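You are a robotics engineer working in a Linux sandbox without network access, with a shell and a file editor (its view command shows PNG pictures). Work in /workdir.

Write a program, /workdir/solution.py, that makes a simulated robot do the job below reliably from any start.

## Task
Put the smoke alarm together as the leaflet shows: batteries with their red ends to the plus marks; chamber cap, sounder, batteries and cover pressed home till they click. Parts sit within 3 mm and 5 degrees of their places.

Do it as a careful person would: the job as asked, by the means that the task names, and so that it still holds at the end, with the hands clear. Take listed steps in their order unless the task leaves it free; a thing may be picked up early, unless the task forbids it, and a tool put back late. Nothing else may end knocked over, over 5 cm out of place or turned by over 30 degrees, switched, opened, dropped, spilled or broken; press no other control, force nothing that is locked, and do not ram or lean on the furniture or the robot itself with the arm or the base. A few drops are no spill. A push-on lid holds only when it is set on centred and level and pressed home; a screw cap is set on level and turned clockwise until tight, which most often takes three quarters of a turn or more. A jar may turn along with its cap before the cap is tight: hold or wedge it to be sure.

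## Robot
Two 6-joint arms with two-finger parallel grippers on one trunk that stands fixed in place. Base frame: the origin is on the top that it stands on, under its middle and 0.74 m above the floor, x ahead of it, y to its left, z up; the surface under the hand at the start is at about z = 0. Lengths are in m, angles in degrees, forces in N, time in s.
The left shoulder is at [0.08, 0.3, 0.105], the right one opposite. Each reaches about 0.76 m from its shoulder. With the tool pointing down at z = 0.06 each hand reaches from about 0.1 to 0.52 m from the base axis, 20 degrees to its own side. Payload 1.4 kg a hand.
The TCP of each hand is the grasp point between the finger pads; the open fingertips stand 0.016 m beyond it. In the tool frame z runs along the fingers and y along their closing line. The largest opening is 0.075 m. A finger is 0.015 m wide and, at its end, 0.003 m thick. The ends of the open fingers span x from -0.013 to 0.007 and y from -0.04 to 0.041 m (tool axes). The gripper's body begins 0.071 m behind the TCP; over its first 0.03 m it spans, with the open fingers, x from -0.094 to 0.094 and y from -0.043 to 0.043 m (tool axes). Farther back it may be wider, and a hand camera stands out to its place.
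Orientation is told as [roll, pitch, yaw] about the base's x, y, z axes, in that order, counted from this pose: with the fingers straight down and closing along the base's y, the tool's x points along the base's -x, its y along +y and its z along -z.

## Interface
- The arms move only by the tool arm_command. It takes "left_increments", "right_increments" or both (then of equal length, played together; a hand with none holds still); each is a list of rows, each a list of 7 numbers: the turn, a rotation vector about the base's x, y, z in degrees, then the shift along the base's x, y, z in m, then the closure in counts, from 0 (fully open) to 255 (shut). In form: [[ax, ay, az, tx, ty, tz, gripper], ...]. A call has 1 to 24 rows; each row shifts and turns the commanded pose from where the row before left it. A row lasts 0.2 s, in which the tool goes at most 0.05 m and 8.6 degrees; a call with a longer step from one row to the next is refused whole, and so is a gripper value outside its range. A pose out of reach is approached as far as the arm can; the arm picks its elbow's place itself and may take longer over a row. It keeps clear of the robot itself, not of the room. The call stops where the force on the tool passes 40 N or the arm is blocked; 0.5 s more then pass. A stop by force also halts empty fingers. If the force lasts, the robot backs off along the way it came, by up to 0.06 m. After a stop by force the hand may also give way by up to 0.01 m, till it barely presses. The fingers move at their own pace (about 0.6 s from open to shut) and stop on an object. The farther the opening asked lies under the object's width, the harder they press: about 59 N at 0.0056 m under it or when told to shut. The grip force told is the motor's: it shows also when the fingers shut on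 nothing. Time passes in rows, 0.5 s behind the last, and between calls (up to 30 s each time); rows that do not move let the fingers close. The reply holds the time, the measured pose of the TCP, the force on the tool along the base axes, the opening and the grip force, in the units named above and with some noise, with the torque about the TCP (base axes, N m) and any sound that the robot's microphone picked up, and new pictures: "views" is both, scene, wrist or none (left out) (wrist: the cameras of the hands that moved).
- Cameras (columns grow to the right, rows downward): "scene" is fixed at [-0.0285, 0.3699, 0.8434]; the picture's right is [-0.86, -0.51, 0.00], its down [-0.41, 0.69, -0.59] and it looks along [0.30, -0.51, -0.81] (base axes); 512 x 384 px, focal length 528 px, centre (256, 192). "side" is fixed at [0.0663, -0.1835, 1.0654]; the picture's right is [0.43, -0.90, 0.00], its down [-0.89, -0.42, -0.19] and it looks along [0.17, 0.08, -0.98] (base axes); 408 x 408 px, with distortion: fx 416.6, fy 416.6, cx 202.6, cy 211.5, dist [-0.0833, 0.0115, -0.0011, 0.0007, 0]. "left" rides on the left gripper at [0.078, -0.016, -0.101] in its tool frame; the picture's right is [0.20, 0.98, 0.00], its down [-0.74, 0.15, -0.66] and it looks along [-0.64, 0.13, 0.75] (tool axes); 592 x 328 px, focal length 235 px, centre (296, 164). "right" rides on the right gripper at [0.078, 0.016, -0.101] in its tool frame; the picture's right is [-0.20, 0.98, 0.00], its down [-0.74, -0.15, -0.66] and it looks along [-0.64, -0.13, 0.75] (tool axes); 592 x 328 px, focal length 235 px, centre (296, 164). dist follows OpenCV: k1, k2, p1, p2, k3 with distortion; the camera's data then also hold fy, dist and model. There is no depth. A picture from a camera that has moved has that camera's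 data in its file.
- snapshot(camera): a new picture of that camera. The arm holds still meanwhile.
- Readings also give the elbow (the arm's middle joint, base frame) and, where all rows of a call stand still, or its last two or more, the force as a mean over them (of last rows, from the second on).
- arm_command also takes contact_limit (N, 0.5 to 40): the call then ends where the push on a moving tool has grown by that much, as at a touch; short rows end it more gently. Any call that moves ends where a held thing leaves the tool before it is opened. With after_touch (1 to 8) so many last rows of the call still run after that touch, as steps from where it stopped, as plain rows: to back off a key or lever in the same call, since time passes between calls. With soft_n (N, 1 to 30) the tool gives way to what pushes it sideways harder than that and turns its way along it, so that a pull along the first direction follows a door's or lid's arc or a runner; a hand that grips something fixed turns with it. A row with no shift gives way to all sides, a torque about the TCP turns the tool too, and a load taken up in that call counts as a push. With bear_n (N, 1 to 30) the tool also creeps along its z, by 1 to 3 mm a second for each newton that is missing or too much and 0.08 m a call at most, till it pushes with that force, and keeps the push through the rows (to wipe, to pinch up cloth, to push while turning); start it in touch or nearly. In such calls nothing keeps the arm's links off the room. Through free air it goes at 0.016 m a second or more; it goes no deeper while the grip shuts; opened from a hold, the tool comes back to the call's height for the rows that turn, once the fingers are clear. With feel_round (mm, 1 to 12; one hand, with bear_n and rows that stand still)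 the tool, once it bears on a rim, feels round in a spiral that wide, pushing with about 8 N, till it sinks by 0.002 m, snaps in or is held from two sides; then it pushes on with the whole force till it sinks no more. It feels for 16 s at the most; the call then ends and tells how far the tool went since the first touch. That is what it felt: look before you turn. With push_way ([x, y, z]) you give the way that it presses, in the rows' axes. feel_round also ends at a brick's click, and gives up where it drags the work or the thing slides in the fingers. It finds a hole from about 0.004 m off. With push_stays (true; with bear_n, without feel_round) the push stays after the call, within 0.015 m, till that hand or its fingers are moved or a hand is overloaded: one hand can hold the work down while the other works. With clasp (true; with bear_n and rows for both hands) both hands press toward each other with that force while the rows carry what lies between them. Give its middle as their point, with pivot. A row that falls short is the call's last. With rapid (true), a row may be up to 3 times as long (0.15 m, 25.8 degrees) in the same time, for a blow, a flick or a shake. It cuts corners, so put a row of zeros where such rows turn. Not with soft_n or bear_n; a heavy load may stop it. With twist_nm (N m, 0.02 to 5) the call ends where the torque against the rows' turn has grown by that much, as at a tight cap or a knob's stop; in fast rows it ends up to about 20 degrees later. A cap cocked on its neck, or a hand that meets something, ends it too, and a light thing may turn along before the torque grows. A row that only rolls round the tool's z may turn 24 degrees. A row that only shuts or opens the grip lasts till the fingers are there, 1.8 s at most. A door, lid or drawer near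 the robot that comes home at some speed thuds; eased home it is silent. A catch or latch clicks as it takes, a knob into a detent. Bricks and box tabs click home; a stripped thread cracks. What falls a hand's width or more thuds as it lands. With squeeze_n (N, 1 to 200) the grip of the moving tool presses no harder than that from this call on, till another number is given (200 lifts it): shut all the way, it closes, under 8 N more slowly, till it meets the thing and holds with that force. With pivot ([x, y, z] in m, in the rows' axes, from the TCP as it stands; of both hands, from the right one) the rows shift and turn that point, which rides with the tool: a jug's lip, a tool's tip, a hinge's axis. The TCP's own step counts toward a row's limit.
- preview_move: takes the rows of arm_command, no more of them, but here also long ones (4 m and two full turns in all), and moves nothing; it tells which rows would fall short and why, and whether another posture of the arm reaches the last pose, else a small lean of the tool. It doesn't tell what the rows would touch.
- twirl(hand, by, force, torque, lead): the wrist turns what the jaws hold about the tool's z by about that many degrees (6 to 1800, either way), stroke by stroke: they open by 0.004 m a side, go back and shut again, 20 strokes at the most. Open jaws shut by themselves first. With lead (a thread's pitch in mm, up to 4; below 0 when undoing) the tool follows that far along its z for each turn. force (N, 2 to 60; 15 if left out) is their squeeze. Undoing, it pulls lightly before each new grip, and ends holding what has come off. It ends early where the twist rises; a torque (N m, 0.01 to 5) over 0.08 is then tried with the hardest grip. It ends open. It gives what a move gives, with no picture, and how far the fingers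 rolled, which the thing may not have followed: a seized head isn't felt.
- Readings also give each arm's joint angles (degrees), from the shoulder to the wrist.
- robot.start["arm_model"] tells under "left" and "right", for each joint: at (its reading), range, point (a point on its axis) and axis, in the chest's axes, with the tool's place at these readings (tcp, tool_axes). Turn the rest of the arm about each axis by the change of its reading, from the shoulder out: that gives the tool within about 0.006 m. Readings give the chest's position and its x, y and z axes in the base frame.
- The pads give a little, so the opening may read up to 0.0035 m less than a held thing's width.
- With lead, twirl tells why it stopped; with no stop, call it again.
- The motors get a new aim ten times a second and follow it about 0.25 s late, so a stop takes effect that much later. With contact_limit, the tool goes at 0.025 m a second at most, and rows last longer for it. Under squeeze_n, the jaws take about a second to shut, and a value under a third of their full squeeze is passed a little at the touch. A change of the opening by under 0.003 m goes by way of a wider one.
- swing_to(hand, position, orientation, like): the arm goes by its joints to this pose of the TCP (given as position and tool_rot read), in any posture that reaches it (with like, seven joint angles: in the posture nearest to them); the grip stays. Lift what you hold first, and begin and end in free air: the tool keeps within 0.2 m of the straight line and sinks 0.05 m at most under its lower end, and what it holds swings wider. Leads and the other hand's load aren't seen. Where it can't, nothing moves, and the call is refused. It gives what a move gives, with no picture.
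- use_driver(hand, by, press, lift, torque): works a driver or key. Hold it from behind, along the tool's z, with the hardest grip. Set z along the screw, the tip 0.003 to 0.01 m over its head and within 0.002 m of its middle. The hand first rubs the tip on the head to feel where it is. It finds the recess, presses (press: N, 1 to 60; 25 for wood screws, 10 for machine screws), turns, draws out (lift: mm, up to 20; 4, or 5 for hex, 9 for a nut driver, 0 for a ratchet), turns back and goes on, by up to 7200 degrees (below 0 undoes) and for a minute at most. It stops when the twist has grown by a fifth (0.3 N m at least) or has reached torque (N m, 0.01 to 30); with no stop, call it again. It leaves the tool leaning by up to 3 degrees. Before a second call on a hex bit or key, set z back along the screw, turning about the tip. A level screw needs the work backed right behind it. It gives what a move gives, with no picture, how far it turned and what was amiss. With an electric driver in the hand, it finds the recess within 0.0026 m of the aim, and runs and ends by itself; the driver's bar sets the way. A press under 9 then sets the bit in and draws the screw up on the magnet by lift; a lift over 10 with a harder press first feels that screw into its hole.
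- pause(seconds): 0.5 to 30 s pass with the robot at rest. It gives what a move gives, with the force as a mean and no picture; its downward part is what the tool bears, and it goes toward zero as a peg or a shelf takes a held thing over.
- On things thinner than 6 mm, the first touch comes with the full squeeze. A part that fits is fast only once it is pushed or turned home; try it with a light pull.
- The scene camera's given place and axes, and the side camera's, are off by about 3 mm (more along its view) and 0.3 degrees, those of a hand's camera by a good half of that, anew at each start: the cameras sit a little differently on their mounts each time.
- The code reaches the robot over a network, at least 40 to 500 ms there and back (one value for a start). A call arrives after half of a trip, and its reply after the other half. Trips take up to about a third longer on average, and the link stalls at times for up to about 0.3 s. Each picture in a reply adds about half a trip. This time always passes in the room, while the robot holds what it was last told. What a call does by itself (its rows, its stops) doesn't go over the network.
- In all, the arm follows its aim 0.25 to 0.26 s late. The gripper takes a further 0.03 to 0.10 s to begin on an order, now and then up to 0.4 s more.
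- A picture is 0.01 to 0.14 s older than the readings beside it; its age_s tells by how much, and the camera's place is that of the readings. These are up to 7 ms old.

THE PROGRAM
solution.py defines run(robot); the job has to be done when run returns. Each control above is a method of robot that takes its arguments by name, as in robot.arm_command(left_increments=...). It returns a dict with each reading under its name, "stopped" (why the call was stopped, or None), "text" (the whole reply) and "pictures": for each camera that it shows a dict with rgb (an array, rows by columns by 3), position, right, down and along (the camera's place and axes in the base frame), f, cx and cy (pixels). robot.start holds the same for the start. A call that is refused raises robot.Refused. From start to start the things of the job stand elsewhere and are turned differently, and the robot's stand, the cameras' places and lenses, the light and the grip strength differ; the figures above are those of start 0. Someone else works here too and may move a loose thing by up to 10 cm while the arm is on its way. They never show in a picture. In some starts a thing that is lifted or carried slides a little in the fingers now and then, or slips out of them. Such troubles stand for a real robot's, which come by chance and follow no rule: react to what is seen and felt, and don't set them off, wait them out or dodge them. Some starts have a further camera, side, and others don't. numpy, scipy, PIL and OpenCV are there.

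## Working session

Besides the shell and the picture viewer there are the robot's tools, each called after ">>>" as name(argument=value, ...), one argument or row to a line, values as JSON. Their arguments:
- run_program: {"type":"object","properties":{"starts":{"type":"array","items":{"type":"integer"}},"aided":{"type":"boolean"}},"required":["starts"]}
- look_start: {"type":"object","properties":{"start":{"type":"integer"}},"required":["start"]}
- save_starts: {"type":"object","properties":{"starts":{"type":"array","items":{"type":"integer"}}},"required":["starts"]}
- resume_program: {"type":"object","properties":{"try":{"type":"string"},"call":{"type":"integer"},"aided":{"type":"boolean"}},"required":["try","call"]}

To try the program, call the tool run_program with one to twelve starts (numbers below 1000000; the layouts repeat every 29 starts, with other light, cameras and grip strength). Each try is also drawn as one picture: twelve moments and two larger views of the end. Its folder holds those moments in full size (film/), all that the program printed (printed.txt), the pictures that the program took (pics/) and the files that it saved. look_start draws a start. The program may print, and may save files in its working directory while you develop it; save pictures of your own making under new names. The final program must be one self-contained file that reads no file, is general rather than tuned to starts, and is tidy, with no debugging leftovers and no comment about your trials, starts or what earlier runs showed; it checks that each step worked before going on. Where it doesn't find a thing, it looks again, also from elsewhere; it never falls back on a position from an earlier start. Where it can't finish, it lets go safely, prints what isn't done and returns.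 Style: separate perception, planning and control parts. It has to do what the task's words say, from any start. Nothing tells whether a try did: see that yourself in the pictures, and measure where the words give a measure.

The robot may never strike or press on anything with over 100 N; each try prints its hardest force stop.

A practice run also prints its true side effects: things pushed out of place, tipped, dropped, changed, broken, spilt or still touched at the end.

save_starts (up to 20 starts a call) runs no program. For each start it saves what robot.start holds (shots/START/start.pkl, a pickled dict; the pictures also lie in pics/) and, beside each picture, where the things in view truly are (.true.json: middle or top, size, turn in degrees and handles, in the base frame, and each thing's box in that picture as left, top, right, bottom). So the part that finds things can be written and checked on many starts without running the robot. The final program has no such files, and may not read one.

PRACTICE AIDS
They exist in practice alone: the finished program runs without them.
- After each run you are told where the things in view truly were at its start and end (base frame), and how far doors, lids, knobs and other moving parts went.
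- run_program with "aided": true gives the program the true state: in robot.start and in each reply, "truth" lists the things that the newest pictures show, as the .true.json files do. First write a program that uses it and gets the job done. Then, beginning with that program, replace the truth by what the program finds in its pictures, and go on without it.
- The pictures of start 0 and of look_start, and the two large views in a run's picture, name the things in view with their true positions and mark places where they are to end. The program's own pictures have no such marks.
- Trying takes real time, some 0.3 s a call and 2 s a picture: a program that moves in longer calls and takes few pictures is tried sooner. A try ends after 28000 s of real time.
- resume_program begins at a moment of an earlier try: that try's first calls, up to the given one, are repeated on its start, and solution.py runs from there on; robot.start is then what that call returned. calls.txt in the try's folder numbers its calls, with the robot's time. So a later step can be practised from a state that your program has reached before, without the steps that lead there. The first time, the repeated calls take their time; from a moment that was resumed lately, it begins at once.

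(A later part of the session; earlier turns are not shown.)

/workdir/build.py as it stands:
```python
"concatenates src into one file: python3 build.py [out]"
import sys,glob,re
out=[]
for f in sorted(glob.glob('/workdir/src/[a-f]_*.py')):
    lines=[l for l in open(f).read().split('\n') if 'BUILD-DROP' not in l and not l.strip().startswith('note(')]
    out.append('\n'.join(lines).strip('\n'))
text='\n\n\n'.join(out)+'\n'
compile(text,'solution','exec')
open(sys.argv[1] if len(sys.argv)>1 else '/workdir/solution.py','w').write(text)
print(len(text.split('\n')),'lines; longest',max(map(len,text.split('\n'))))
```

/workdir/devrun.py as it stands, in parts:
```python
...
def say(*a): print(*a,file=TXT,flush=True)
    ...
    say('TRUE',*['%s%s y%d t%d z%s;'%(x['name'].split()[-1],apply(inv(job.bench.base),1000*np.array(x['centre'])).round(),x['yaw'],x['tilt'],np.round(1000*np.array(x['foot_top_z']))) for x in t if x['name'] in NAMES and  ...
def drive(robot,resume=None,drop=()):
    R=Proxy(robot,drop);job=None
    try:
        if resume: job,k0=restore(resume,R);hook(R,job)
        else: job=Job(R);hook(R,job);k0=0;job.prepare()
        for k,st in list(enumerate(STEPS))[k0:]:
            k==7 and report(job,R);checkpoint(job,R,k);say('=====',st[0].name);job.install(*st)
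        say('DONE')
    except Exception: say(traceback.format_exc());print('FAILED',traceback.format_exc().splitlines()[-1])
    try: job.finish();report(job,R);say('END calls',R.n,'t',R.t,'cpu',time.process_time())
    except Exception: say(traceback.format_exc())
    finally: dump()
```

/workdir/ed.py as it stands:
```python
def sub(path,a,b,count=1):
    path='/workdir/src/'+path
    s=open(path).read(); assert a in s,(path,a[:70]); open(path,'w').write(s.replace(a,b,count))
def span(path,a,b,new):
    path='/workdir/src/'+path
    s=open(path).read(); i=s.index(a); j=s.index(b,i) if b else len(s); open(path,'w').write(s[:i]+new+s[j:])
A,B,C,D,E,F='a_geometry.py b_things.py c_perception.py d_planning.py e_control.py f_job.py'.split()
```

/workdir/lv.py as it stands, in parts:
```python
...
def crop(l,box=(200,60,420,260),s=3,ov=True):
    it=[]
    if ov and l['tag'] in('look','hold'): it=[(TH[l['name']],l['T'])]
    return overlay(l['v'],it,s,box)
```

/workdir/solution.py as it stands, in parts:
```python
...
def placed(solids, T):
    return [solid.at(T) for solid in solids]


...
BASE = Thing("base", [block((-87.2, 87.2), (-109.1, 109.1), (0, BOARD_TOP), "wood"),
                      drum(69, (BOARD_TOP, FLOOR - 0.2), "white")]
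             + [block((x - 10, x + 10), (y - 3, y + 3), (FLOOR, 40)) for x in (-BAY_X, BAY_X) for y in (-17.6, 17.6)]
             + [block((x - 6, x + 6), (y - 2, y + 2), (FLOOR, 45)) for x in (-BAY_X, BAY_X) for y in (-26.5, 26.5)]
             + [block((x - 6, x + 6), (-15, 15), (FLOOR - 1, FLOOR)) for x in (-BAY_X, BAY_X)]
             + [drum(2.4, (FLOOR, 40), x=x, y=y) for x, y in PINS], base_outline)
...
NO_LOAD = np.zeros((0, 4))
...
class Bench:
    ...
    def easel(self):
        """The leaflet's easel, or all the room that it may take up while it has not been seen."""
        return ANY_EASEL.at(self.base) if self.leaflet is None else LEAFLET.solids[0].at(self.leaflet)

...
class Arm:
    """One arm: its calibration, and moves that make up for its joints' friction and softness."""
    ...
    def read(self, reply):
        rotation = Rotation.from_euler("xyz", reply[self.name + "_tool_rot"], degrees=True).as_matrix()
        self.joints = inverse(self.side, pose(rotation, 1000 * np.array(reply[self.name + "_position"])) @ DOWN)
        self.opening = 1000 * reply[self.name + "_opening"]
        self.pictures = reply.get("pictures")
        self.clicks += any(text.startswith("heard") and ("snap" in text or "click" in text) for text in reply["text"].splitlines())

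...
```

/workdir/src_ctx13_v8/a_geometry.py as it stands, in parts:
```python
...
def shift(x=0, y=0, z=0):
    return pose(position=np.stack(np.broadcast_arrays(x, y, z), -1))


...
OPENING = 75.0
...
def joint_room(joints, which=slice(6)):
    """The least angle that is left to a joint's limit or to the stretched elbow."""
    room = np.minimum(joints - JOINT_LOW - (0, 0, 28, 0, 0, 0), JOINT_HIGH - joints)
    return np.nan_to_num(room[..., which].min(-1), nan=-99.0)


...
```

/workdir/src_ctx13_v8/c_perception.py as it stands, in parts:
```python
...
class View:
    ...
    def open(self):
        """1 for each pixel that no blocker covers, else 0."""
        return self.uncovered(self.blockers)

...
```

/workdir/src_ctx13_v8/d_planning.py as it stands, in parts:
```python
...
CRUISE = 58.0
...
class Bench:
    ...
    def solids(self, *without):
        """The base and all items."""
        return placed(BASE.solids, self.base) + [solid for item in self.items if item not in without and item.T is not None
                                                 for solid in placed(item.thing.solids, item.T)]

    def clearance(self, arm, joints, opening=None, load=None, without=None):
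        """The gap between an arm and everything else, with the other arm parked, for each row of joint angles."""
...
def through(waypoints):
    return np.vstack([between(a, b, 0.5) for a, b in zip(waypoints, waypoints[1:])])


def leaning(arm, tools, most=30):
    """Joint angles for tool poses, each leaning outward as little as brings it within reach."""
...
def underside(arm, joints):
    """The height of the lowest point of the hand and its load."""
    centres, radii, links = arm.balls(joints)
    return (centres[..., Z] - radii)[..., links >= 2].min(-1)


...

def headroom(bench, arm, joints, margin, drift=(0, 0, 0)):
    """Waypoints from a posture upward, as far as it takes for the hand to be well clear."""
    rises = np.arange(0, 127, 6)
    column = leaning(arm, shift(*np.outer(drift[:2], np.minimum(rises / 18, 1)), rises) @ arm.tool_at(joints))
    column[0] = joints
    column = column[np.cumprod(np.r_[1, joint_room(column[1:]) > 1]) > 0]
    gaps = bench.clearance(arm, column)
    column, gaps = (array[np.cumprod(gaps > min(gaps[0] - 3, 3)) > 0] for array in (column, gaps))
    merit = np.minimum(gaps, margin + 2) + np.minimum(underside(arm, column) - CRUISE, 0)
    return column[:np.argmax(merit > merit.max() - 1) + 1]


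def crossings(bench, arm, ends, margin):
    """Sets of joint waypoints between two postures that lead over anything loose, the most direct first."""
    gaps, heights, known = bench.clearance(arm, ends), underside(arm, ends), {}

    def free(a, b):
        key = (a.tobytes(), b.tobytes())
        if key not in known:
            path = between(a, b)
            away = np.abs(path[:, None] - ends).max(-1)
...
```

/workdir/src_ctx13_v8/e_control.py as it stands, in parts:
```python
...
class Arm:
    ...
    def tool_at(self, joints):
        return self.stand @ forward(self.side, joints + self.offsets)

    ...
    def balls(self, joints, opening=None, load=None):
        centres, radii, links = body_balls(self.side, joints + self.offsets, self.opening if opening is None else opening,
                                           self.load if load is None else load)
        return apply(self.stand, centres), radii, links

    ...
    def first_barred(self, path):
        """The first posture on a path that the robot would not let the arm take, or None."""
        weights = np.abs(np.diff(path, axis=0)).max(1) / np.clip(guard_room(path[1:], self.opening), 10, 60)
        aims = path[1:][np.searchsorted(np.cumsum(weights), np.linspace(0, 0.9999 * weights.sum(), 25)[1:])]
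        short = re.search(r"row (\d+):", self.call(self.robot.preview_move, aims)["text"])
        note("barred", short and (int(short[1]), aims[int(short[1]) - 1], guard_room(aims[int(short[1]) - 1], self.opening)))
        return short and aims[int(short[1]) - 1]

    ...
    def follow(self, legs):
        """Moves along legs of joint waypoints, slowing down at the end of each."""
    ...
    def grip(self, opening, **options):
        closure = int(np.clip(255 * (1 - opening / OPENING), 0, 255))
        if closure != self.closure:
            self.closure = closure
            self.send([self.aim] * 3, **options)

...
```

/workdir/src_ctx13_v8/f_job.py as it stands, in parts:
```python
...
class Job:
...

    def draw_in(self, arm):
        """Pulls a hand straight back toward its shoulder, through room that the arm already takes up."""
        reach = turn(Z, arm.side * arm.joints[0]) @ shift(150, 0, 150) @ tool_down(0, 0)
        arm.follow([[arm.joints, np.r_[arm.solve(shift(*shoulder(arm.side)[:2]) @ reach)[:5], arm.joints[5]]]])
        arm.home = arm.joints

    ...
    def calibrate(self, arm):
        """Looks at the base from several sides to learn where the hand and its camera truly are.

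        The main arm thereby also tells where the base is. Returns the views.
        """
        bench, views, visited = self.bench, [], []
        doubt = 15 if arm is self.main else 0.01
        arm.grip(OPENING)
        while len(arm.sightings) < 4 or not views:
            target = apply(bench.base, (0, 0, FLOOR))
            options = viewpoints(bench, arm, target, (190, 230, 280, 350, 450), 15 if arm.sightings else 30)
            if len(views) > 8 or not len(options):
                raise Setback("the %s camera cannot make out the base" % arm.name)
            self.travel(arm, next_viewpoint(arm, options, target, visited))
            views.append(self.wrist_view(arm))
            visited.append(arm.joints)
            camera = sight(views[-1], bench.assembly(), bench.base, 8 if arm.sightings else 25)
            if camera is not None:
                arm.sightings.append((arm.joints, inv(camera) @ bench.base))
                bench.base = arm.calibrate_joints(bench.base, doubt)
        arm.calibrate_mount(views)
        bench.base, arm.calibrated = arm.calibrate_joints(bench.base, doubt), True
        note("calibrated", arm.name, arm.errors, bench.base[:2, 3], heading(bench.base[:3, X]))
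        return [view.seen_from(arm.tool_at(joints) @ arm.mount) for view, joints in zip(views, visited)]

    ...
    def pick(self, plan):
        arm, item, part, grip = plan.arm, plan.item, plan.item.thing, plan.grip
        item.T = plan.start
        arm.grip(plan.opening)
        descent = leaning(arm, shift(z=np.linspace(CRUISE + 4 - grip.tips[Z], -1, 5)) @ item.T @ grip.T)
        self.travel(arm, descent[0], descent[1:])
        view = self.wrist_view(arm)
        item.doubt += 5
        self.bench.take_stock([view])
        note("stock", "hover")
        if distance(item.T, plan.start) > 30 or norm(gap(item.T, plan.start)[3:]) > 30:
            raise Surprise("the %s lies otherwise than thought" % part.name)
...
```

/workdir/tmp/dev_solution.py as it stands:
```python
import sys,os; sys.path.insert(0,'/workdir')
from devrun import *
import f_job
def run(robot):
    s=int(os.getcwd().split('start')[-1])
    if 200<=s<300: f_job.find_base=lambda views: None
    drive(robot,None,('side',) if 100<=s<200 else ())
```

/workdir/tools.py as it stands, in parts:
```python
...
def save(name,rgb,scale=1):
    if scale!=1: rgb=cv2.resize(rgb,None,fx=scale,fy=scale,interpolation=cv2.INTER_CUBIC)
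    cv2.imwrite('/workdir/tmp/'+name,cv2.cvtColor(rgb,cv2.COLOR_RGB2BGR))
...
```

View /workdir/runs/074_start504/film.png

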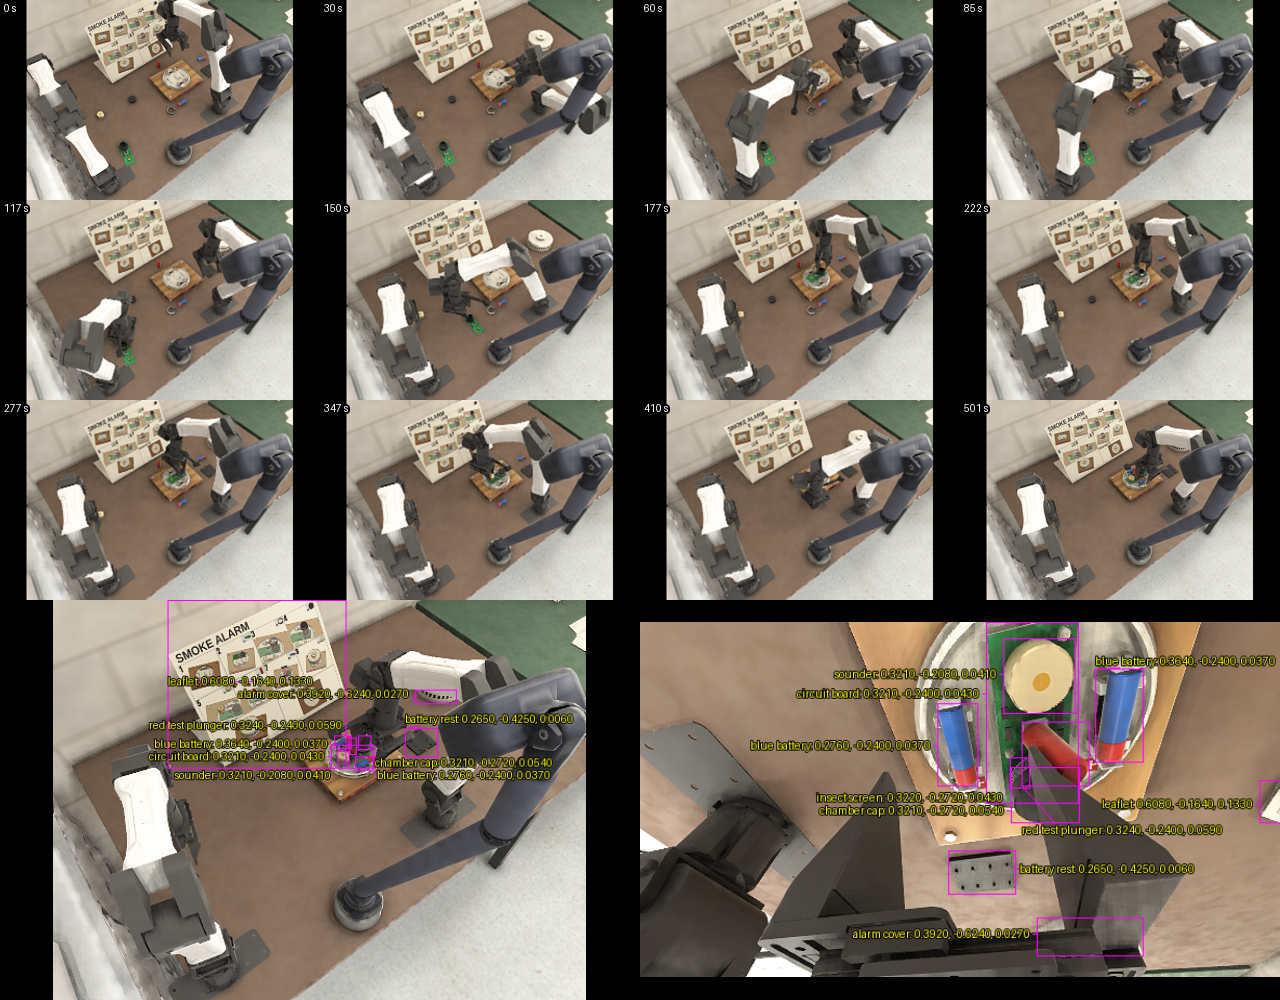

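```bash
cd /workdir && python3 - <<'E'
from ed import *
span(D,'def headroom(','def crossings(','''def ascent(bench, arm, joints, drift=(0, 0, 0)):
    """Waypoints from a posture upward, as far as the way is free, and the gap at each."""
    rises = np.arange(0, 127, 6)
    column = leaning(arm, shift(*np.outer(drift[:2], np.minimum(rises / 18, 1)), rises) @ arm.tool_at(joints))
    column[0] = joints
    column = column[np.cumprod(np.r_[1, joint_room(column[1:]) > 1]) > 0]
    gaps = bench.clearance(arm, column)
    free = np.cumprod(gaps > min(gaps[0] - 3, 3)) > 0
    return column[free], gaps[free]


def headroom(bench, arm, joints, margin, drift=(0, 0, 0)):
    """Waypoints from a posture upward, as far as it takes for the hand to be well clear."""
    column, gaps = ascent(bench, arm, joints, drift)
    merit = np.minimum(gaps, margin + 2) + np.minimum(underside(arm, column) - CRUISE, 0)
    return column[:np.argmax(merit > merit.max() - 1) + 1]


def finger_room(bench, arm, opening):
    """Waypoints upward, as far as it takes for the fingers to go to an opening without brushing anything."""
    column, _ = ascent(bench, arm, arm.joints)
    stages = [arm.balls(column, width) for width in np.linspace(arm.opening, opening, 5)]
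    gaps = np.min([(solid.clearance(centres) - radii).min(-1) for centres, radii, _ in stages for solid in bench.solids()], 0)
    return column[:np.argmax(gaps > min(gaps.max() - 1, 8)) + 1]


''')
sub(F,'''    def draw_in(''','''    def open_hand(self, arm, opening):
        """Sets the empty fingers to an opening, after rising to where they have room for it."""
        way = finger_room(self.bench, arm, opening)
        if len(way) > 1 and arm.first_barred(through([arm.aim, *way])) is None:
            arm.follow([way])
        arm.grip(opening)

    def draw_in(''')
sub(F,'''                arm.grip(OPENING)
                posture''','''                self.open_hand(arm, OPENING)
                posture''')
sub(F,'''        item.T = plan.start
        arm.grip(plan.opening)''','''        item.T = plan.start
        self.open_hand(arm, plan.opening)''')
E
sed -n 1,100p src/d_planning.py; grep -n "def through" -A4 src/d_planning.py; cat summ.py
```

```text
from c_perception import *  # BUILD-DROP


# =============================================================================
# Planning
# =============================================================================

CRUISE = 58.0
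NO_LOAD = np.zeros((0, 4))


class Item:
    """A loose thing and what is known of it.

    T is its pose, or None while that is unknown; doubt tells how far off that may be, and
    trust how well the pictures bear it out. The trace is where it last showed clearly. Misses are
    places where it was sought in vain, failures are postures in which it could not be taken up or put in.
    """

    def __init__(self, thing):
        self.thing, self.T, self.trust, self.doubt = thing, None, 0.0, np.inf
        self.fitted, self.trace, self.misses, self.failures = False, [], [], []

    def lose(self, last_pose):
        self.T, self.trust = None, 0.0
        self.misses.append(last_pose)

    def seen(self, T, trust, doubt):
        if self.T is not None and self.thing.round:
            T = standing(*T[:2, 3], heading(self.T[:3, X]), T[Z, 3])
        self.T, self.trust, self.doubt = T, trust, doubt
        self.trace = [T] if trust > 0.62 else self.trace


class Bench:
    """What is known of the room."""

    def __init__(self, arms):
        self.arms, self.base, self.leaflet = arms, None, None
        self.rest = Item(BATTERY_REST)
        self.items = [Item(part) for part, _, _ in STEPS] + [self.rest]

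    def take_stock(self, views):
        """Brings the leaflet and the loose items up to date with new views."""
        views = [view.behind(ROBOT_FEET + placed(self.assembly().solids, self.base)) for view in views]
        if self.leaflet is None:
            self.leaflet = find_leaflet(views, self.base)
        else:
            near = [view for view in views if view.doubt(apply(self.leaflet, SHEET[:3, 3])) < 9]
            T, share = fit(near, LEAFLET, self.leaflet, (5, 5, 0.01, 0.01, 0.01, 1.5), (8, 5, 3, 2))
            self.leaflet = T if share > 0.7 else self.leaflet
        for view in views:
            self.match_up(view.behind([self.easel()]))

    def match_up(self, view):
        """Pairs the things that a view shows with the loose items, moving those that were believed elsewhere."""
        loose = [item for item in self.items if not item.fitted and all(item is not arm.item for arm in self.arms)]
        due = [item for item in loose if item.T is not None and view.sees(apply(item.T, item.thing.corners)).mean() > 0.8]
        strays = []
        for thing, T, rating in find_things(view, self.base, [item.thing for item in loose]):
            doubt = view.doubt(T[:3, 3])
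            near = [item for item in loose if item.thing is thing and item.T is not None
                    and distance(item.T, T) < 12 + doubt + item.doubt]
            if near:
                item = min(near, key=lambda item: distance(item.T, T))
                loose.remove(item)
                item.seen(T if doubt < item.doubt + 2 else item.T, max(rating, item.trust), min(doubt, item.doubt))
            else:
                strays.append((thing, T, rating, doubt))
        for item in set(due) & set(loose):
            item.trust -= 0.3
        for thing, T, rating, doubt in strays:
            item = min((item for item in loose if item.thing is thing), key=lambda item: item.trust)
            if rating > item.trust and (doubt < 7 or all(distance(T, miss) > 20 for miss in item.misses)):
                loose.remove(item)
                item.seen(T, rating, doubt)

    def fitted(self):
        return [item for item in self.items if item.fitted]

    def assembly(self):
        """The base with all that has been fitted to it, as one thing."""
        members = [(BASE, np.eye(4))] + [(item.thing, inv(self.base) @ item.T) for item in self.fitted()]
        return Thing("alarm", [solid for thing, T in members for solid in placed(thing.solids, T)],
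                     lambda eye: np.vstack([moved(thing.outline(apply(inv(T), eye)), T)
                                            for thing, T in members if thing in (BASE, CIRCUIT)]))

    def seat(self, host, place):
        return next((item.T for item in self.fitted() if item.thing is host), self.base) @ shift(*place)

    def easel(self):
        """The leaflet's easel, or all the room that it may take up while it has not been seen."""
        return ANY_EASEL.at(self.base) if self.leaflet is None else LEAFLET.solids[0].at(self.leaflet)

    def solids(self, *without):
        """The base and all items."""
        return placed(BASE.solids, self.base) + [solid for item in self.items if item not in without and item.T is not None
                                                 for solid in placed(item.thing.solids, item.T)]

    def clearance(self, arm, joints, opening=None, load=None, without=None):
135:def through(waypoints):
136-    return np.vstack([between(a, b, 0.5) for a, b in zip(waypoints, waypoints[1:])])
137-
138-
139-def leaning(arm, tools, most=30):
import sys,glob,re
for d in sorted(glob.glob('/workdir/runs/%s_start*'%sys.argv[1]),key=lambda d:int(d.split('start')[-1])):
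    t=open(d+'/dev.txt').read();s=int(d.split('start')[-1])
    print(s,'L%d'%(s%29),'DONE' if '\nDONE' in t else 'FAIL','snaps',t.count('heard: snap'),'relays',t.count('RELAY'),re.findall(r'END calls (\d+)',t),[re.sub(r'Setback: (the )?','',l).strip()[:60] for l in t.split('\n') if 'Setback:' in l][:8],[l.strip()[:110] for l in t.split('\n') if l.startswith('   !') and 'snap' not in l][:4])
```

```bash
cd /workdir && python3 - <<'E'
from PIL import Image,ImageDraw
import numpy as np
ims=[]
for k in ['084','091','104','108','127','146']:
    a=np.array(Image.open(f'runs/070_start507/pics/{k}_right.png').convert('RGB').crop((216,40,416,220)).resize((500,450),Image.BICUBIC))
    im=Image.fromarray((255*(a/255)**.65).astype('uint8'));ImageDraw.Draw(im).text((3,3),k,fill=(255,255,0));ims.append(np.array(im))
Image.fromarray(np.vstack([np.hstack(ims[:3]),np.hstack(ims[3:])])).save('tmp/c.png')
E
```

```text
(no output)
```

View /workdir/tmp/c.png

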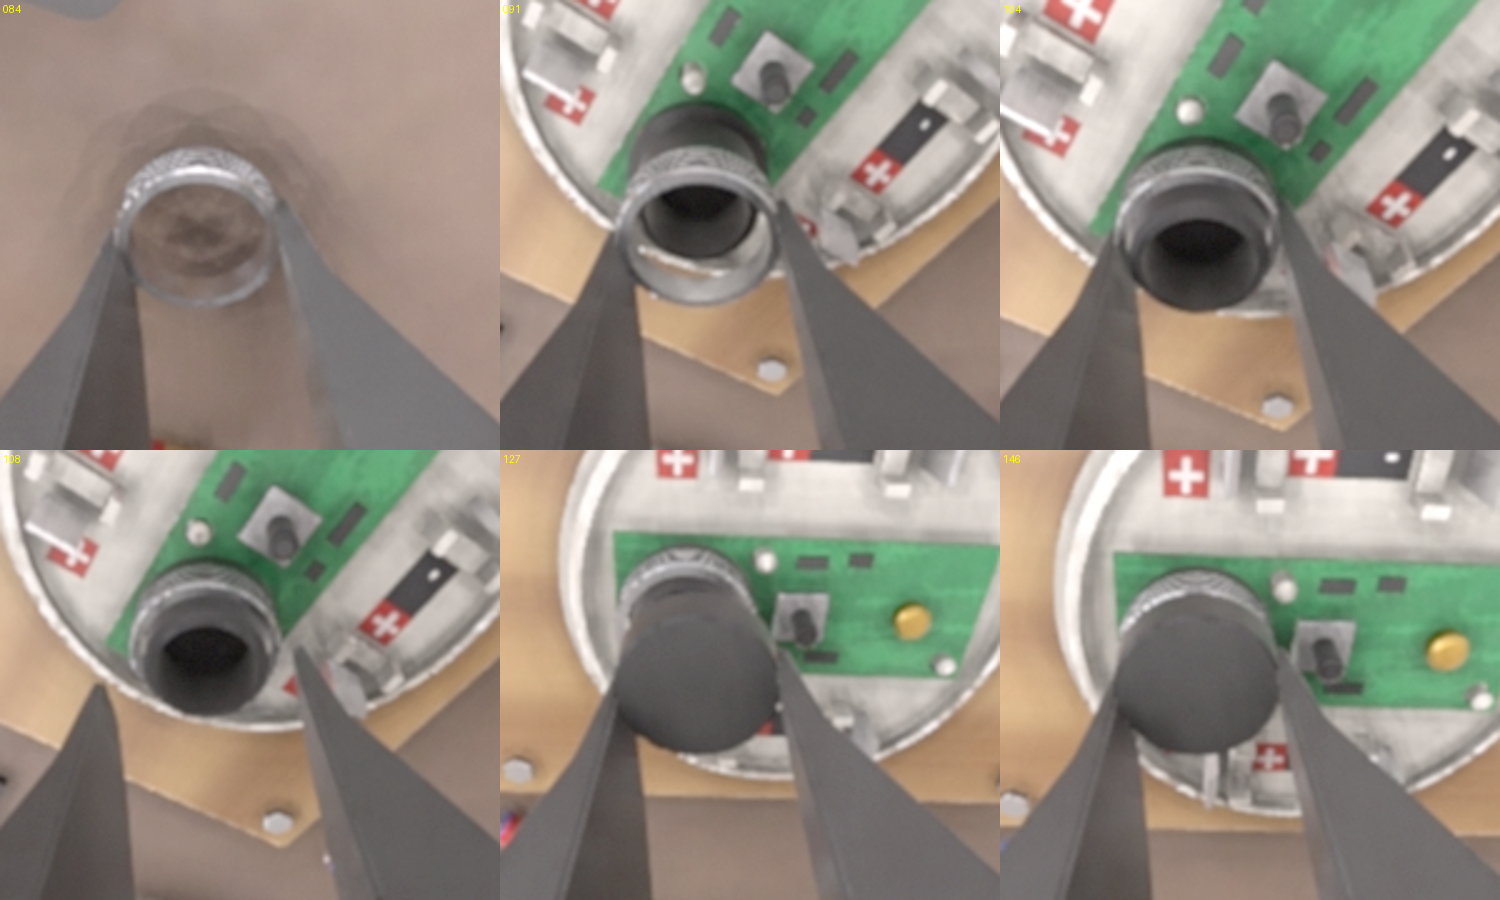

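```bash
cd /workdir && python3 - <<'E'
from ed import *
span(D,'def finger_room(','def crossings(','''def finger_room(bench, arm, opening):
    """Waypoints upward, as far as it takes for the fingers to go to an opening without brushing anything."""
    column, gaps = ascent(bench, arm, arm.joints)[0], 8
    for width in np.linspace(arm.opening, opening, 5):
        centres, radii, links = arm.balls(column, width)
        for solid in bench.solids():
            gaps = np.minimum(gaps, (solid.clearance(centres) - radii)[:, links == links.max()].min(1))
    return column[:np.argmax(gaps > gaps.max() - 1) + 1]


''')
s=open('devrun.py').read()
if 'def monitor' not in s:
    s=s.replace('def drive(','''def monitor(R,job):
    send=Arm.send
    def f(arm,aims,**k):
        b=job.bench;j0,o0=arm.joints,arm.opening
        try: return send(arm,aims,**k)
        finally:
            if b.base is not None and arm.calibrated:
                P=through(np.vstack([j0,np.array(aims)[:-1] if len(aims)>6 else j0,arm.joints]))[::3];P=np.vstack([P,arm.joints]);o={}
                for w in (o0,arm.opening):
                    c,r,l=arm.balls(P,w,NO_LOAD);c,r=c[:,l>=2],r[l>=2]
                    for nm,S in [('base',placed(BASE.solids,b.base))]+[('easel',[b.easel()])]*(b.leaflet is not None)+[(i.thing.name,placed(i.thing.solids,i.T)) for i in b.items if i.T is not None and not (job.plan and i is job.plan.item)]:
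                        g=min((s.clearance(c)-r).min() for s in S)
                        if arm.item and len(aims)>8:
                            cc,rr,_=arm.balls(P,w);n=len(arm.load);h=min((s.clearance(cc[:,-n:])-rr[-n:]).min() for s in S)
                            if h<3: o['load-'+nm]=round(h,1)
                        if g<1.5: o[nm]=round(min(g,o.get(nm,9)),1)
                if o: say(R.n,'CLOSE',job.plan and job.plan.item.thing.name,[x.name for x in traceback.extract_stack()[-5:-1]],o)
    Arm.send=f
def drive(''').replace("        for k,st in list(","        monitor(R,job)\n        for k,st in list(")
    open('devrun.py','w').write(s)
E
python3 build.py tmp/built_v9.py; cp tmp/dev_solution.py solution.py
```

```text
2110 lines; longest 131
```

>>> run_program(
  starts=[504,513,516,518,528,529],
  aided=true,
)

```text
start 504: the program ran to its end; ended at 546 s after 370 calls; force stops 0; side effects: none; picture: runs/079_start504/film.png
truly, at the start (base frame, m): circuit board middle [0.135, 0.179, 0.013], turned -10.0 degrees; insect screen middle [0.187, -0.104, 0.005], turned -2.0 degrees; red test plunger middle [0.451, -0.224, 0.022], turned 34.0 degrees; chamber cap middle [0.353, 0.011, 0.006], turned -23.0 degrees; sounder middle [0.366, 0.179, 0.008], turned 72.0 degrees; blue battery middle [0.192, -0.173, 0.007], turned 91.0 degrees; blue battery middle [0.355, -0.452, 0.007], turned -104.0 degrees; alarm cover middle [0.392, -0.624, 0.027], turned 14.0 degrees; battery rest middle [0.265, -0.425, 0.006], turned -90.0 degrees; leaflet middle [0.608, -0.164, 0.133], turned -86.0 degrees
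truly, at the end (base frame, m): circuit board middle [0.32, -0.24, 0.043], turned -90.0 degrees; red test plunger middle [0.32, -0.24, 0.058], turned 63.0 degrees; chamber cap middle [0.321, -0.272, 0.053], turned -8.0 degrees; sounder middle [0.32, -0.208, 0.04], turned 13.0 degrees; blue battery middle [0.364, -0.24, 0.037], turned -90.0 degrees; blue battery middle [0.276, -0.24, 0.037], turned -90.0 degrees; alarm cover middle [0.32, -0.24, 0.049], turned -136.0 degrees; battery rest middle [0.265, -0.425, 0.006], turned -90.0 degrees; leaflet middle [0.608, -0.164, 0.133], turned -86.0 degrees

start 513: the program ran to its end; ended at 633 s after 352 calls; force stops 0; side effects: none; picture: runs/079_start513/film.png
truly, at the start (base frame, m): circuit board middle [0.184, 0.497, 0.013], turned -13.0 degrees; insect screen middle [0.38, 0.492, 0.005], turned 24.0 degrees; red test plunger middle [0.263, 0.356, 0.022], turned -156.0 degrees; chamber cap middle [0.176, 0.22, 0.006], turned 33.0 degrees; sounder middle [0.286, 0.545, 0.008], turned -167.0 degrees; blue battery middle [0.372, -0.036, 0.011], turned -115.0 degrees; blue battery middle [0.149, 0.024, 0.007], turned 140.0 degrees; alarm cover middle [0.224, -0.164, 0.027], turned 102.0 degrees; leaflet middle [0.551, 0.267, 0.133], turned -87.0 degrees; battery rest middle [0.371, 0.019, 0.006], turned -114.0 degrees
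truly, at the end (base frame, m): insect screen middle [0.32, 0.177, 0.042], turned -112.0 degrees; red test plunger middle [0.32, 0.21, 0.058], turned 100.0 degrees; chamber cap middle [0.32, 0.177, 0.053], turned 3.0 degrees; sounder middle [0.32, 0.241, 0.04], turned 178.0 degrees; blue battery middle [0.364, 0.21, 0.037], turned -90.0 degrees; blue battery middle [0.276, 0.21, 0.037], turned -89.0 degrees; alarm cover middle [0.32, 0.21, 0.049], turned 116.0 degrees; leaflet middle [0.551, 0.267, 0.133], turned -87.0 degrees; white pizza box lid flap middle [0.21, -0.682, 0.002], turned to 0.0 degrees (shut 90.0, open 0.0); battery rest middle [0.371, 0.019, 0.006], turned -114.0 degrees
truly, parts that move: white pizza box lid flap turns from 90 (shut) to 0 (open) degrees: 0 at the start, 0 to 0 on the way, 0 at the end
Setback: the insect screen is not where it was.

start 516: the program ran to its end; ended at 472 s after 307 calls; force stops 0; side effects: none; picture: runs/079_start516/film.png
truly, at the start (base frame, m): circuit board middle [0.064, -0.152, 0.013], turned -73.0 degrees; insect screen middle [0.464, 0.055, 0.005], turned 71.0 degrees; red test plunger middle [0.1, 0.056, 0.022], turned 21.0 degrees; chamber cap middle [0.314, -0.085, 0.006], turned 51.0 degrees; sounder middle [0.301, 0.055, 0.008], turned -112.0 degrees; blue battery middle [0.182, -0.091, 0.007], turned -170.0 degrees; blue battery middle [0.141, -0.52, 0.007], turned -115.0 degrees; alarm cover middle [0.298, -0.62, 0.027], turned -118.0 degrees; leaflet middle [0.585, -0.225, 0.133], turned -82.0 degrees; battery rest middle [0.265, -0.425, 0.006], turned -90.0 degrees
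truly, at the end (base frame, m): circuit board middle [0.321, -0.241, 0.043], turned -90.0 degrees; insect screen middle [0.321, -0.274, 0.042], turned -33.0 degrees; red test plunger middle [0.32, -0.241, 0.058], turned 5.0 degrees; alarm cover middle [0.32, -0.24, 0.049], turned 2.0 degrees; battery rest middle [0.265, -0.425, 0.006], turned -90.0 degrees; leaflet middle [0.585, -0.225, 0.133], turned -82.0 degrees

start 518: the program ran to its end; ended at 567 s after 345 calls; force stops 0; side effects: none; picture: runs/079_start518/film.png
truly, at the start (base frame, m): circuit board middle [0.181, 0.184, 0.013], turned -10.0 degrees; insect screen middle [0.09, -0.034, 0.005], turned -92.0 degrees; red test plunger middle [0.105, -0.111, 0.022], turned 139.0 degrees; chamber cap middle [0.153, -0.17, 0.006], turned 112.0 degrees; sounder middle [0.305, -0.008, 0.008], turned -19.0 degrees; blue battery middle [0.356, -0.494, 0.007], turned 14.0 degrees; blue battery middle [0.421, -0.475, 0.007], turned -60.0 degrees; alarm cover middle [0.266, -0.632, 0.027], turned -90.0 degrees; battery rest middle [0.265, -0.425, 0.006], turned -90.0 degrees; leaflet middle [0.623, -0.183, 0.133], turned -88.0 degrees
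truly, at the end (base frame, m): circuit board middle [0.32, -0.241, 0.043], turned -90.0 degrees; insect screen middle [0.321, -0.273, 0.042], turned -107.0 degrees; red test plunger middle [0.32, -0.241, 0.058], turned 140.0 degrees; chamber cap middle [0.32, -0.273, 0.053], turned 97.0 degrees; sounder middle [0.32, -0.209, 0.04], turned -34.0 degrees; blue battery middle [0.276, -0.24, 0.037], turned -91.0 degrees; blue battery middle [0.364, -0.24, 0.037], turned -90.0 degrees; alarm cover middle [0.32, -0.24, 0.049], turned 32.0 degrees; battery rest middle [0.265, -0.425, 0.006], turned -90.0 degrees
Setback: there is no room for the hand at the circuit board.

start 528: the program ran to its end; ended at 541 s after 375 calls; force stops 0; side effects: none; picture: runs/079_start528/film.png
truly, at the start (base frame, m): circuit board middle [0.27, 0.459, 0.013], turned -135.0 degrees; insect screen middle [0.428, 0.546, 0.005], turned -104.0 degrees; red test plunger middle [0.175, 0.555, 0.022], turned 122.0 degrees; chamber cap middle [0.159, 0.258, 0.006], turned -84.0 degrees; sounder middle [0.161, 0.13, 0.008], turned -7.0 degrees; blue battery middle [0.364, 0.013, 0.013], turned -179.0 degrees; blue battery middle [0.146, -0.088, 0.007], turned -91.0 degrees; alarm cover middle [0.401, -0.19, 0.027], turned -18.0 degrees; leaflet middle [0.587, 0.28, 0.133], turned -78.0 degrees; battery rest middle [0.332, 0.04, 0.006], turned -84.0 degrees
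truly, at the end (base frame, m): circuit board middle [0.32, 0.211, 0.043], turned -90.0 degrees; red test plunger middle [0.32, 0.211, 0.058], turned -44.0 degrees; chamber cap middle [0.32, 0.179, 0.053], turned -130.0 degrees; sounder middle [0.32, 0.243, 0.04], turned 83.0 degrees; blue battery middle [0.276, 0.21, 0.039], turned -89.0 degrees; alarm cover middle [0.32, 0.21, 0.049], turned -120.0 degrees; battery rest middle [0.332, 0.042, 0.006], turned -84.0 degrees; white pizza box lid flap middle [0.21, -0.682, 0.002], turned to 0.0 degrees (shut 90.0, open 0.0); leaflet middle [0.587, 0.28, 0.133], turned -78.0 degrees
truly, parts that move: white pizza box lid flap turns from 90 (shut) to 0 (open) degrees: 0 at the start, 0 to 0 on the way, 0 at the end
Setback: the cover slipped out of the fingers.

start 529: the program ran to its end; ended at 653 s after 416 calls; force stops 0; side effects: none; picture: runs/079_start529/film.png
truly, at the start (base frame, m): circuit board middle [0.379, 0.615, 0.013], turned -34.0 degrees; insect screen middle [0.345, 0.469, 0.005], turned 16.0 degrees; red test plunger middle [0.208, 0.338, 0.022], turned 128.0 degrees; chamber cap middle [0.57, 0.414, 0.006], turned -90.0 degrees; sounder middle [0.313, 0.402, 0.008], turned -141.0 degrees; blue battery middle [0.098, -0.005, 0.007], turned -140.0 degrees; blue battery middle [0.135, 0.174, 0.007], turned 112.0 degrees; alarm cover middle [0.438, -0.205, 0.027], turned 128.0 degrees; battery rest middle [0.265, 0.025, 0.006], turned -90.0 degrees
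truly, at the end (base frame, m): circuit board middle [0.32, 0.209, 0.043], turned -91.0 degrees; insect screen middle [0.32, 0.178, 0.042], turned -61.0 degrees; red test plunger middle [0.32, 0.209, 0.058], turned 7.0 degrees; chamber cap middle [0.319, 0.177, 0.053], turned -116.0 degrees; sounder middle [0.32, 0.241, 0.04], turned -127.0 degrees; blue battery middle [0.276, 0.21, 0.037], turned -90.0 degrees; blue battery middle [0.364, 0.21, 0.037], turned -90.0 degrees; alarm cover middle [0.32, 0.21, 0.049], turned 68.0 degrees; battery rest middle [0.265, 0.025, 0.006], turned -90.0 degrees; white pizza box lid flap middle [0.21, -0.682, 0.002], turned to 0.0 degrees (shut 90.0, open 0.0)
truly, parts that move: white pizza box lid flap turns from 90 (shut) to 0 (open) degrees: 0 at the start, 0 to 0 on the way, 0 at the end
Setback: the chamber cap is not where it was.
Setback: there is no room for the hand at the battery.
```

```bash
cd /workdir && cp tmp/built_v8.py solution.py; python3 summ.py 079; for d in runs/079_*; do echo $d; grep CLOSE $d/dev.txt | sed "s/np.float64//g; s/'//g" | cut -c1-150 | head -30; done
```

```text
504 L11 DONE snaps 5 relays 2 ['370'] [] []
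513 L20 DONE snaps 5 relays 1 ['352'] ['51 insect screen is not where it was'] []
516 L23 DONE snaps 5 relays 0 ['307'] [] []
518 L25 DONE snaps 5 relays 1 ['345'] ['65 there is no room for the hand at the circuit board'] []
528 L6 DONE snaps 5 relays 2 ['375'] ['322 cover slipped out of the fingers'] ['! 321 arm_command stopped in row 14 (right hand): the held thing left the tool; the commanded pose is now the ']
529 L7 DONE snaps 5 relays 4 ['416'] ['86 chamber cap is not where it was', '272 there is no room for the hand at the battery'] []
runs/079_start504
116 CLOSE insect screen [advance, insert, lower, step] {circuit board: (1.3)}
117 CLOSE insect screen [advance, insert, lower, step] {circuit board: (1.3)}
118 CLOSE insect screen [advance, insert, lower, step] {circuit board: (0.8)}
119 CLOSE insect screen [advance, insert, lower, step] {circuit board: (0.8)}
120 CLOSE insect screen [advance, insert, lower, step] {circuit board: (0.9)}
121 CLOSE insect screen [advance, insert, lower, step] {circuit board: (0.9)}
122 CLOSE insect screen [advance, insert, take_bearings, look] {circuit board: (1.1)}
123 CLOSE insect screen [advance, insert, release, grip] {circuit board: (-0.1)}
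155 CLOSE chamber cap [advance, insert, lower, step] {circuit board: (1.4)}
156 CLOSE chamber cap [advance, insert, lower, step] {circuit board: (1.4)}
286 CLOSE battery [advance, insert, press, step] {load-base: (-18.9), base: (-11.3), load-circuit board: (-0.6), circuit board: (-10.1), insect screen
321 CLOSE battery [advance, insert, press, step] {base: (-10.5), plunger: (-2.4)}
runs/079_start513
69 CLOSE insect screen [advance, insert, travel, follow] {load-easel: (1.0)}
81 CLOSE insect screen [advance, insert, lower, step] {circuit board: (0.9)}
82 CLOSE insect screen [advance, insert, lower, step] {circuit board: (0.9)}
83 CLOSE insect screen [advance, insert, lower, step] {circuit board: (1.4)}
84 CLOSE insect screen [advance, insert, lower, step] {circuit board: (1.1)}
85 CLOSE insect screen [advance, insert, take_bearings, look] {circuit board: (1.0)}
86 CLOSE insect screen [advance, insert, release, grip] {circuit board: (0.7)}
113 CLOSE chamber cap [advance, insert, lower, step] {circuit board: (1.4)}
114 CLOSE chamber cap [advance, insert, lower, step] {circuit board: (1.4)}
120 CLOSE chamber cap [advance, insert, press, step] {circuit board: (1.5)}
121 CLOSE chamber cap [advance, insert, press, step] {circuit board: (1.5)}
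221 CLOSE battery [advance, insert, press, step] {base: (-11.5), circuit board: (-9.2), insect screen: (-8.0), chamber cap: (-12.1), plunger: (-8.4)}
263 CLOSE battery [advance, insert, press, step] {base: (1.4)}
264 CLOSE battery [advance, insert, press, step] {base: (1.1)}
265 CLOSE battery [advance, insert, press, step] {base: (1.1)}
266 CLOSE battery [advance, insert, press, step] {base: (-9.2)}
331 CLOSE cover [<lambda>, advance, insert, step] {load-base: (-9.3), load-circuit board: (-18.6), load-insect screen: (-10.7), load-chamber cap: (-13
runs/079_start516
77 CLOSE insect screen [advance, insert, lower, step] {circuit board: (1.2)}
78 CLOSE insect screen [advance, insert, lower, step] {circuit board: (0.7)}
79 CLOSE insect screen [advance, insert, lower, step] {circuit board: (0.7)}
80 CLOSE insect screen [advance, insert, lower, step] {circuit board: (1.2)}
81 CLOSE insect screen [advance, insert, take_bearings, look] {circuit board: (1.2)}
82 CLOSE insect screen [advance, insert, release, grip] {circuit board: (1.2)}
221 CLOSE battery [advance, insert, press, step] {base: (1.1)}
222 CLOSE battery [advance, insert, press, step] {base: (-12.1), circuit board: (-5.8), sounder: (-6.5), plunger: (-4.5)}
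261 CLOSE battery [advance, insert, press, step] {base: (-9.3)}
286 CLOSE cover [<lambda>, advance, insert, step] {load-base: (-10.7), load-circuit board: (-16.9), load-insect screen: (-12.1), load-chamber cap: (-1
runs/079_start518
116 CLOSE insect screen [advance, insert, lower, step] {circuit board: (1.3)}
117 CLOSE insect screen [advance, insert, lower, step] {circuit board: (1.3)}
121 CLOSE insect screen [advance, insert, lower, step] {circuit board: (1.1)}
122 CLOSE insect screen [advance, insert, lower, step] {circuit board: (0.6)}
123 CLOSE insect screen [advance, insert, take_bearings, look] {circuit board: (0.6)}
124 CLOSE insect screen [advance, insert, release, grip] {circuit board: (0.1)}
159 CLOSE chamber cap [advance, insert, press, step] {circuit board: (1.3)}
160 CLOSE chamber cap [advance, insert, press, step] {circuit board: (1.3)}
259 CLOSE battery [advance, insert, press, step] {load-base: (-19.5), base: (-12.0), load-circuit board: (0.1), circuit board: (-9.9), insect screen: 
300 CLOSE battery [advance, insert, press, step] {base: (-10.3), plunger: (0.5)}
runs/079_start528
75 CLOSE insect screen [advance, insert, lower, step] {circuit board: (0.8)}
76 CLOSE insect screen [advance, insert, lower, step] {circuit board: (0.8)}
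77 CLOSE insect screen [advance, insert, lower, step] {circuit board: (0.8)}
78 CLOSE insect screen [advance, insert, lower, step] {circuit board: (0.8)}
79 CLOSE insect screen [advance, insert, take_bearings, look] {circuit board: (0.7)}
80 CLOSE insect screen [advance, insert, release, grip] {circuit board: (0.5)}
108 CLOSE chamber cap [advance, insert, lower, step] {circuit board: (1.3)}
109 CLOSE chamber cap [advance, insert, lower, step] {circuit board: (1.3)}
114 CLOSE chamber cap [advance, insert, press, step] {circuit board: (1.2)}
115 CLOSE chamber cap [advance, insert, press, step] {circuit board: (1.2)}
116 CLOSE chamber cap [advance, insert, press, step] {base: (-0.6), circuit board: (-2.1), insect screen: (-2.8)}
248 CLOSE battery [advance, insert, press, step] {base: (-10.9), circuit board: (-6.8), insect screen: (-4.5), chamber cap: (-10.0), plunger: (-7.9)}
286 CLOSE battery [advance, insert, press, step] {base: (-6.6)}
350 CLOSE cover [<lambda>, advance, insert, step] {load-base: (-9.2), load-circuit board: (-17.4), load-insect screen: (-10.9), load-chamber cap: (-14
runs/079_start529
67 CLOSE insect screen [advance, insert, lower, step] {circuit board: (1.2)}
68 CLOSE insect screen [advance, insert, lower, step] {circuit board: (1.3)}
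69 CLOSE insect screen [advance, insert, lower, step] {circuit board: (0.4)}
70 CLOSE insect screen [advance, insert, lower, step] {circuit board: (0.4)}
71 CLOSE insect screen [advance, insert, lower, step] {circuit board: (0.5)}
72 CLOSE insect screen [advance, insert, lower, step] {circuit board: (0.4)}
73 CLOSE insect screen [advance, insert, lower, step] {circuit board: (0.2)}
74 CLOSE insect screen [advance, insert, take_bearings, look] {circuit board: (0.2)}
75 CLOSE insect screen [advance, insert, release, grip] {circuit board: (-0.3)}
136 CLOSE chamber cap [advance, insert, press, step] {circuit board: (1.5)}
137 CLOSE chamber cap [advance, insert, press, step] {circuit board: (1.3)}
138 CLOSE chamber cap [advance, insert, press, step] {circuit board: (1.3)}
139 CLOSE chamber cap [advance, insert, press, step] {circuit board: (1.3)}
140 CLOSE chamber cap [advance, insert, take_bearings, look] {circuit board: (1.3)}
141 CLOSE chamber cap [advance, insert, release, grip] {circuit board: (1.4)}
262 CLOSE battery [advance, insert, press, step] {base: (-11.9), circuit board: (-10.8), insect screen: (-8.3), chamber cap: (-11.8), plunger: (-12.4)
344 CLOSE battery [advance, insert, press, step] {base: (-8.0)}
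395 CLOSE cover [<lambda>, advance, insert, step] {load-base: (-11.7), load-circuit board: (-18.3), load-insect screen: (-13.5), load-chamber cap: (-1
```

```bash
cd /workdir && awk '/===== battery/{n++} n==2' runs/079_start528/dev.txt | sed '/===== cover/q' | grep -v CLOSE | cut -c1-330; tail -2 runs/079_start528/dev.txt | cut -c1-600; grep -h "^TRUE" runs/0{3,4,6,7}*/dev.txt | grep -o "battery\[[^;]*;" | awk '{print}' | sed 's/.*\[\(.*\)\] y.* z\[\(.*\)\];/\1 | \2/' | awk '{print $3}' | sort | uniq -c
```

```text
===== battery
252 t=364 cpu=30 PLAN left battery final from [-180. -302.   -0.] to [-44.   1.  30.] merit 15.1 open 38 tips [0.  0.  2.5] cost 3.0
258 stock hover battery:7/1(t0.8,d4) cover:11(t0.8,d8) rest:5(t0.7,d4) leaflet:?
258 look battery [-0.39  4.51  6.91  0.07 -0.    0.28] 0.92 
260 look battery [-0.24  1.07 -0.46  0.1  -0.    0.01] 0.96 
262 look battery [ 2.03  0.76 -0.37  0.02  0.   -0.04] 0.89 
267  hold [-0.03  0.28 -0.21  0.   -0.2   0.43] 1.00 at [ 3.26  0.27 18.04] open 13.3 true [-172.  -296.3   23. ] yaw -92.0 tilt 1 span [16. 31.]
270  hold [ 2.21 -0.71  0.1  -0.    0.25  0.21] 0.76 at [ 5.47 -0.44 18.14] open 13.3 true [-44.5   0.4  61. ] yaw -90.0 tilt 14 span [51. 72.]
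270  bearings [-0.86  0.05 -0.27  0.11 -0.76  0.12]
272  hold [ 0.02  0.23  0.1  -0.    0.09 -0.32] 0.84 at [ 5.49 -0.21 18.24] open 13.3 true [-44.5  -2.6  52. ] yaw -89.0 tilt 15 span [41. 63.]
272  bearings [ 0.6  -0.19  0.05 -0.02  0.1   0.01]
274    lower [ 0.75  0.7  15.31 -0.08 -0.31  0.11] F [ 1.4 -0.8  0.3]
275    lower [ 0.6   0.23 13.17  0.13 -0.02 -0.04] F [0.4 1.2 1. ]
276    lower [-0.99  1.48 10.31  0.43  0.07 -0.07] F [ 0.8 -0.9  2. ]
277    lower [-0.5   2.03  9.81  0.33  0.07  0.14] F [-1.  -0.6  3.8]
278    lower [-1.44  1.64  8.84  0.73  0.17 -0.19] F [-0.4  1.2  4.3]
279    lower [-0.95  2.17  8.94  0.63  0.17  0.02] F [0.2 0.3 5.3]
280    lower [-1.15  1.98  8.84  0.63  0.17 -0.08] F [-0.6  0.4  4.6]
281  hold [-1.6   0.    0.27  0.    1.23  0.43] 0.55 at [ 3.89 -0.21 18.51] open 13.3 true [-44.5  -0.6  42. ] yaw -89.0 tilt 15 span [32. 53.]
281  bearings [ 0.63  0.28 -0.03  0.09 -0.09  0.32]
282    press 6 [-0.72  2.16  8.31  0.62  0.08  0.34] F [0.  0.5 4.8]
   ! 283 arm_command None ['heard: snap']
283    press 10 [-1.18  1.64  5.13  0.62  0.08  0.14] F [1.1 0.6 7.7]
284    press 14 [-1.27  2.52  4.57  0.63  0.28  0.31] F [ 0.2  0.  13.2]
285    press 18 [-1.27  2.52  4.37  0.63  0.28  0.31] F [ 0.1 -1.  16. ]
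287  hold [-0.39  0.05  0.08 -0.   -0.49 -0.39] 0.65 at [ 5.09 -0.15 18.32] open 13.3 true [-44.5  -0.6  39. ] yaw -89.0 tilt 14 span [28. 49.]
287  bearings [-0.17 -0.02 -0.01 -0.12  0.11 -0.24]
287    seated [-0.64  2.49  5.21  0.6   0.08  0.01] F [-1.  -0.1  1.7]
290  bearings [-0.87 -0.01 -0.43 -0.09 -0.04 -0.05]
290 look battery [-0.03 -0.32  2.92 -0.82  0.    0.65] 0.73 true [-44.5  -0.6  39. ] yaw -89.0 tilt 14 span [28. 49.]
TRUE board[-0.  1. 43.] y-90 t0 z[30. 56.]; screen[  1. -31.  42.] y180 t0 z[37. 47.]; plunger[-0.  1. 58.] y-45 t0 z[36. 79.]; cap[ -0. -31.  53.] y-130 t0 z[47. 59.]; sounder[-1. 33. 40.] y83 t0 z[32. 48.]; battery[44. -0. 37.] y-90 t4 z[29. 45.]; battery[-44.  -1.  39.] y-89 t14 z[28. 49.];
checkpoint 291
===== cover
TRUE board[-0.  1. 43.] y-90 t0 z[30. 56.]; plunger[-0.  1. 58.] y-44 t1 z[36. 79.]; cap[ -0. -31.  53.] y-130 t0 z[47. 59.]; sounder[-1. 33. 40.] y83 t0 z[32. 48.]; battery[-44.  -1.  39.] y-89 t14 z[28. 49.]; cover[-0. -0. 49.] y-120 t0 z[22. 77.];
END calls 375 t 541.1 cpu 41.368722378
    243 37.
     28 38.
      4 39.
```

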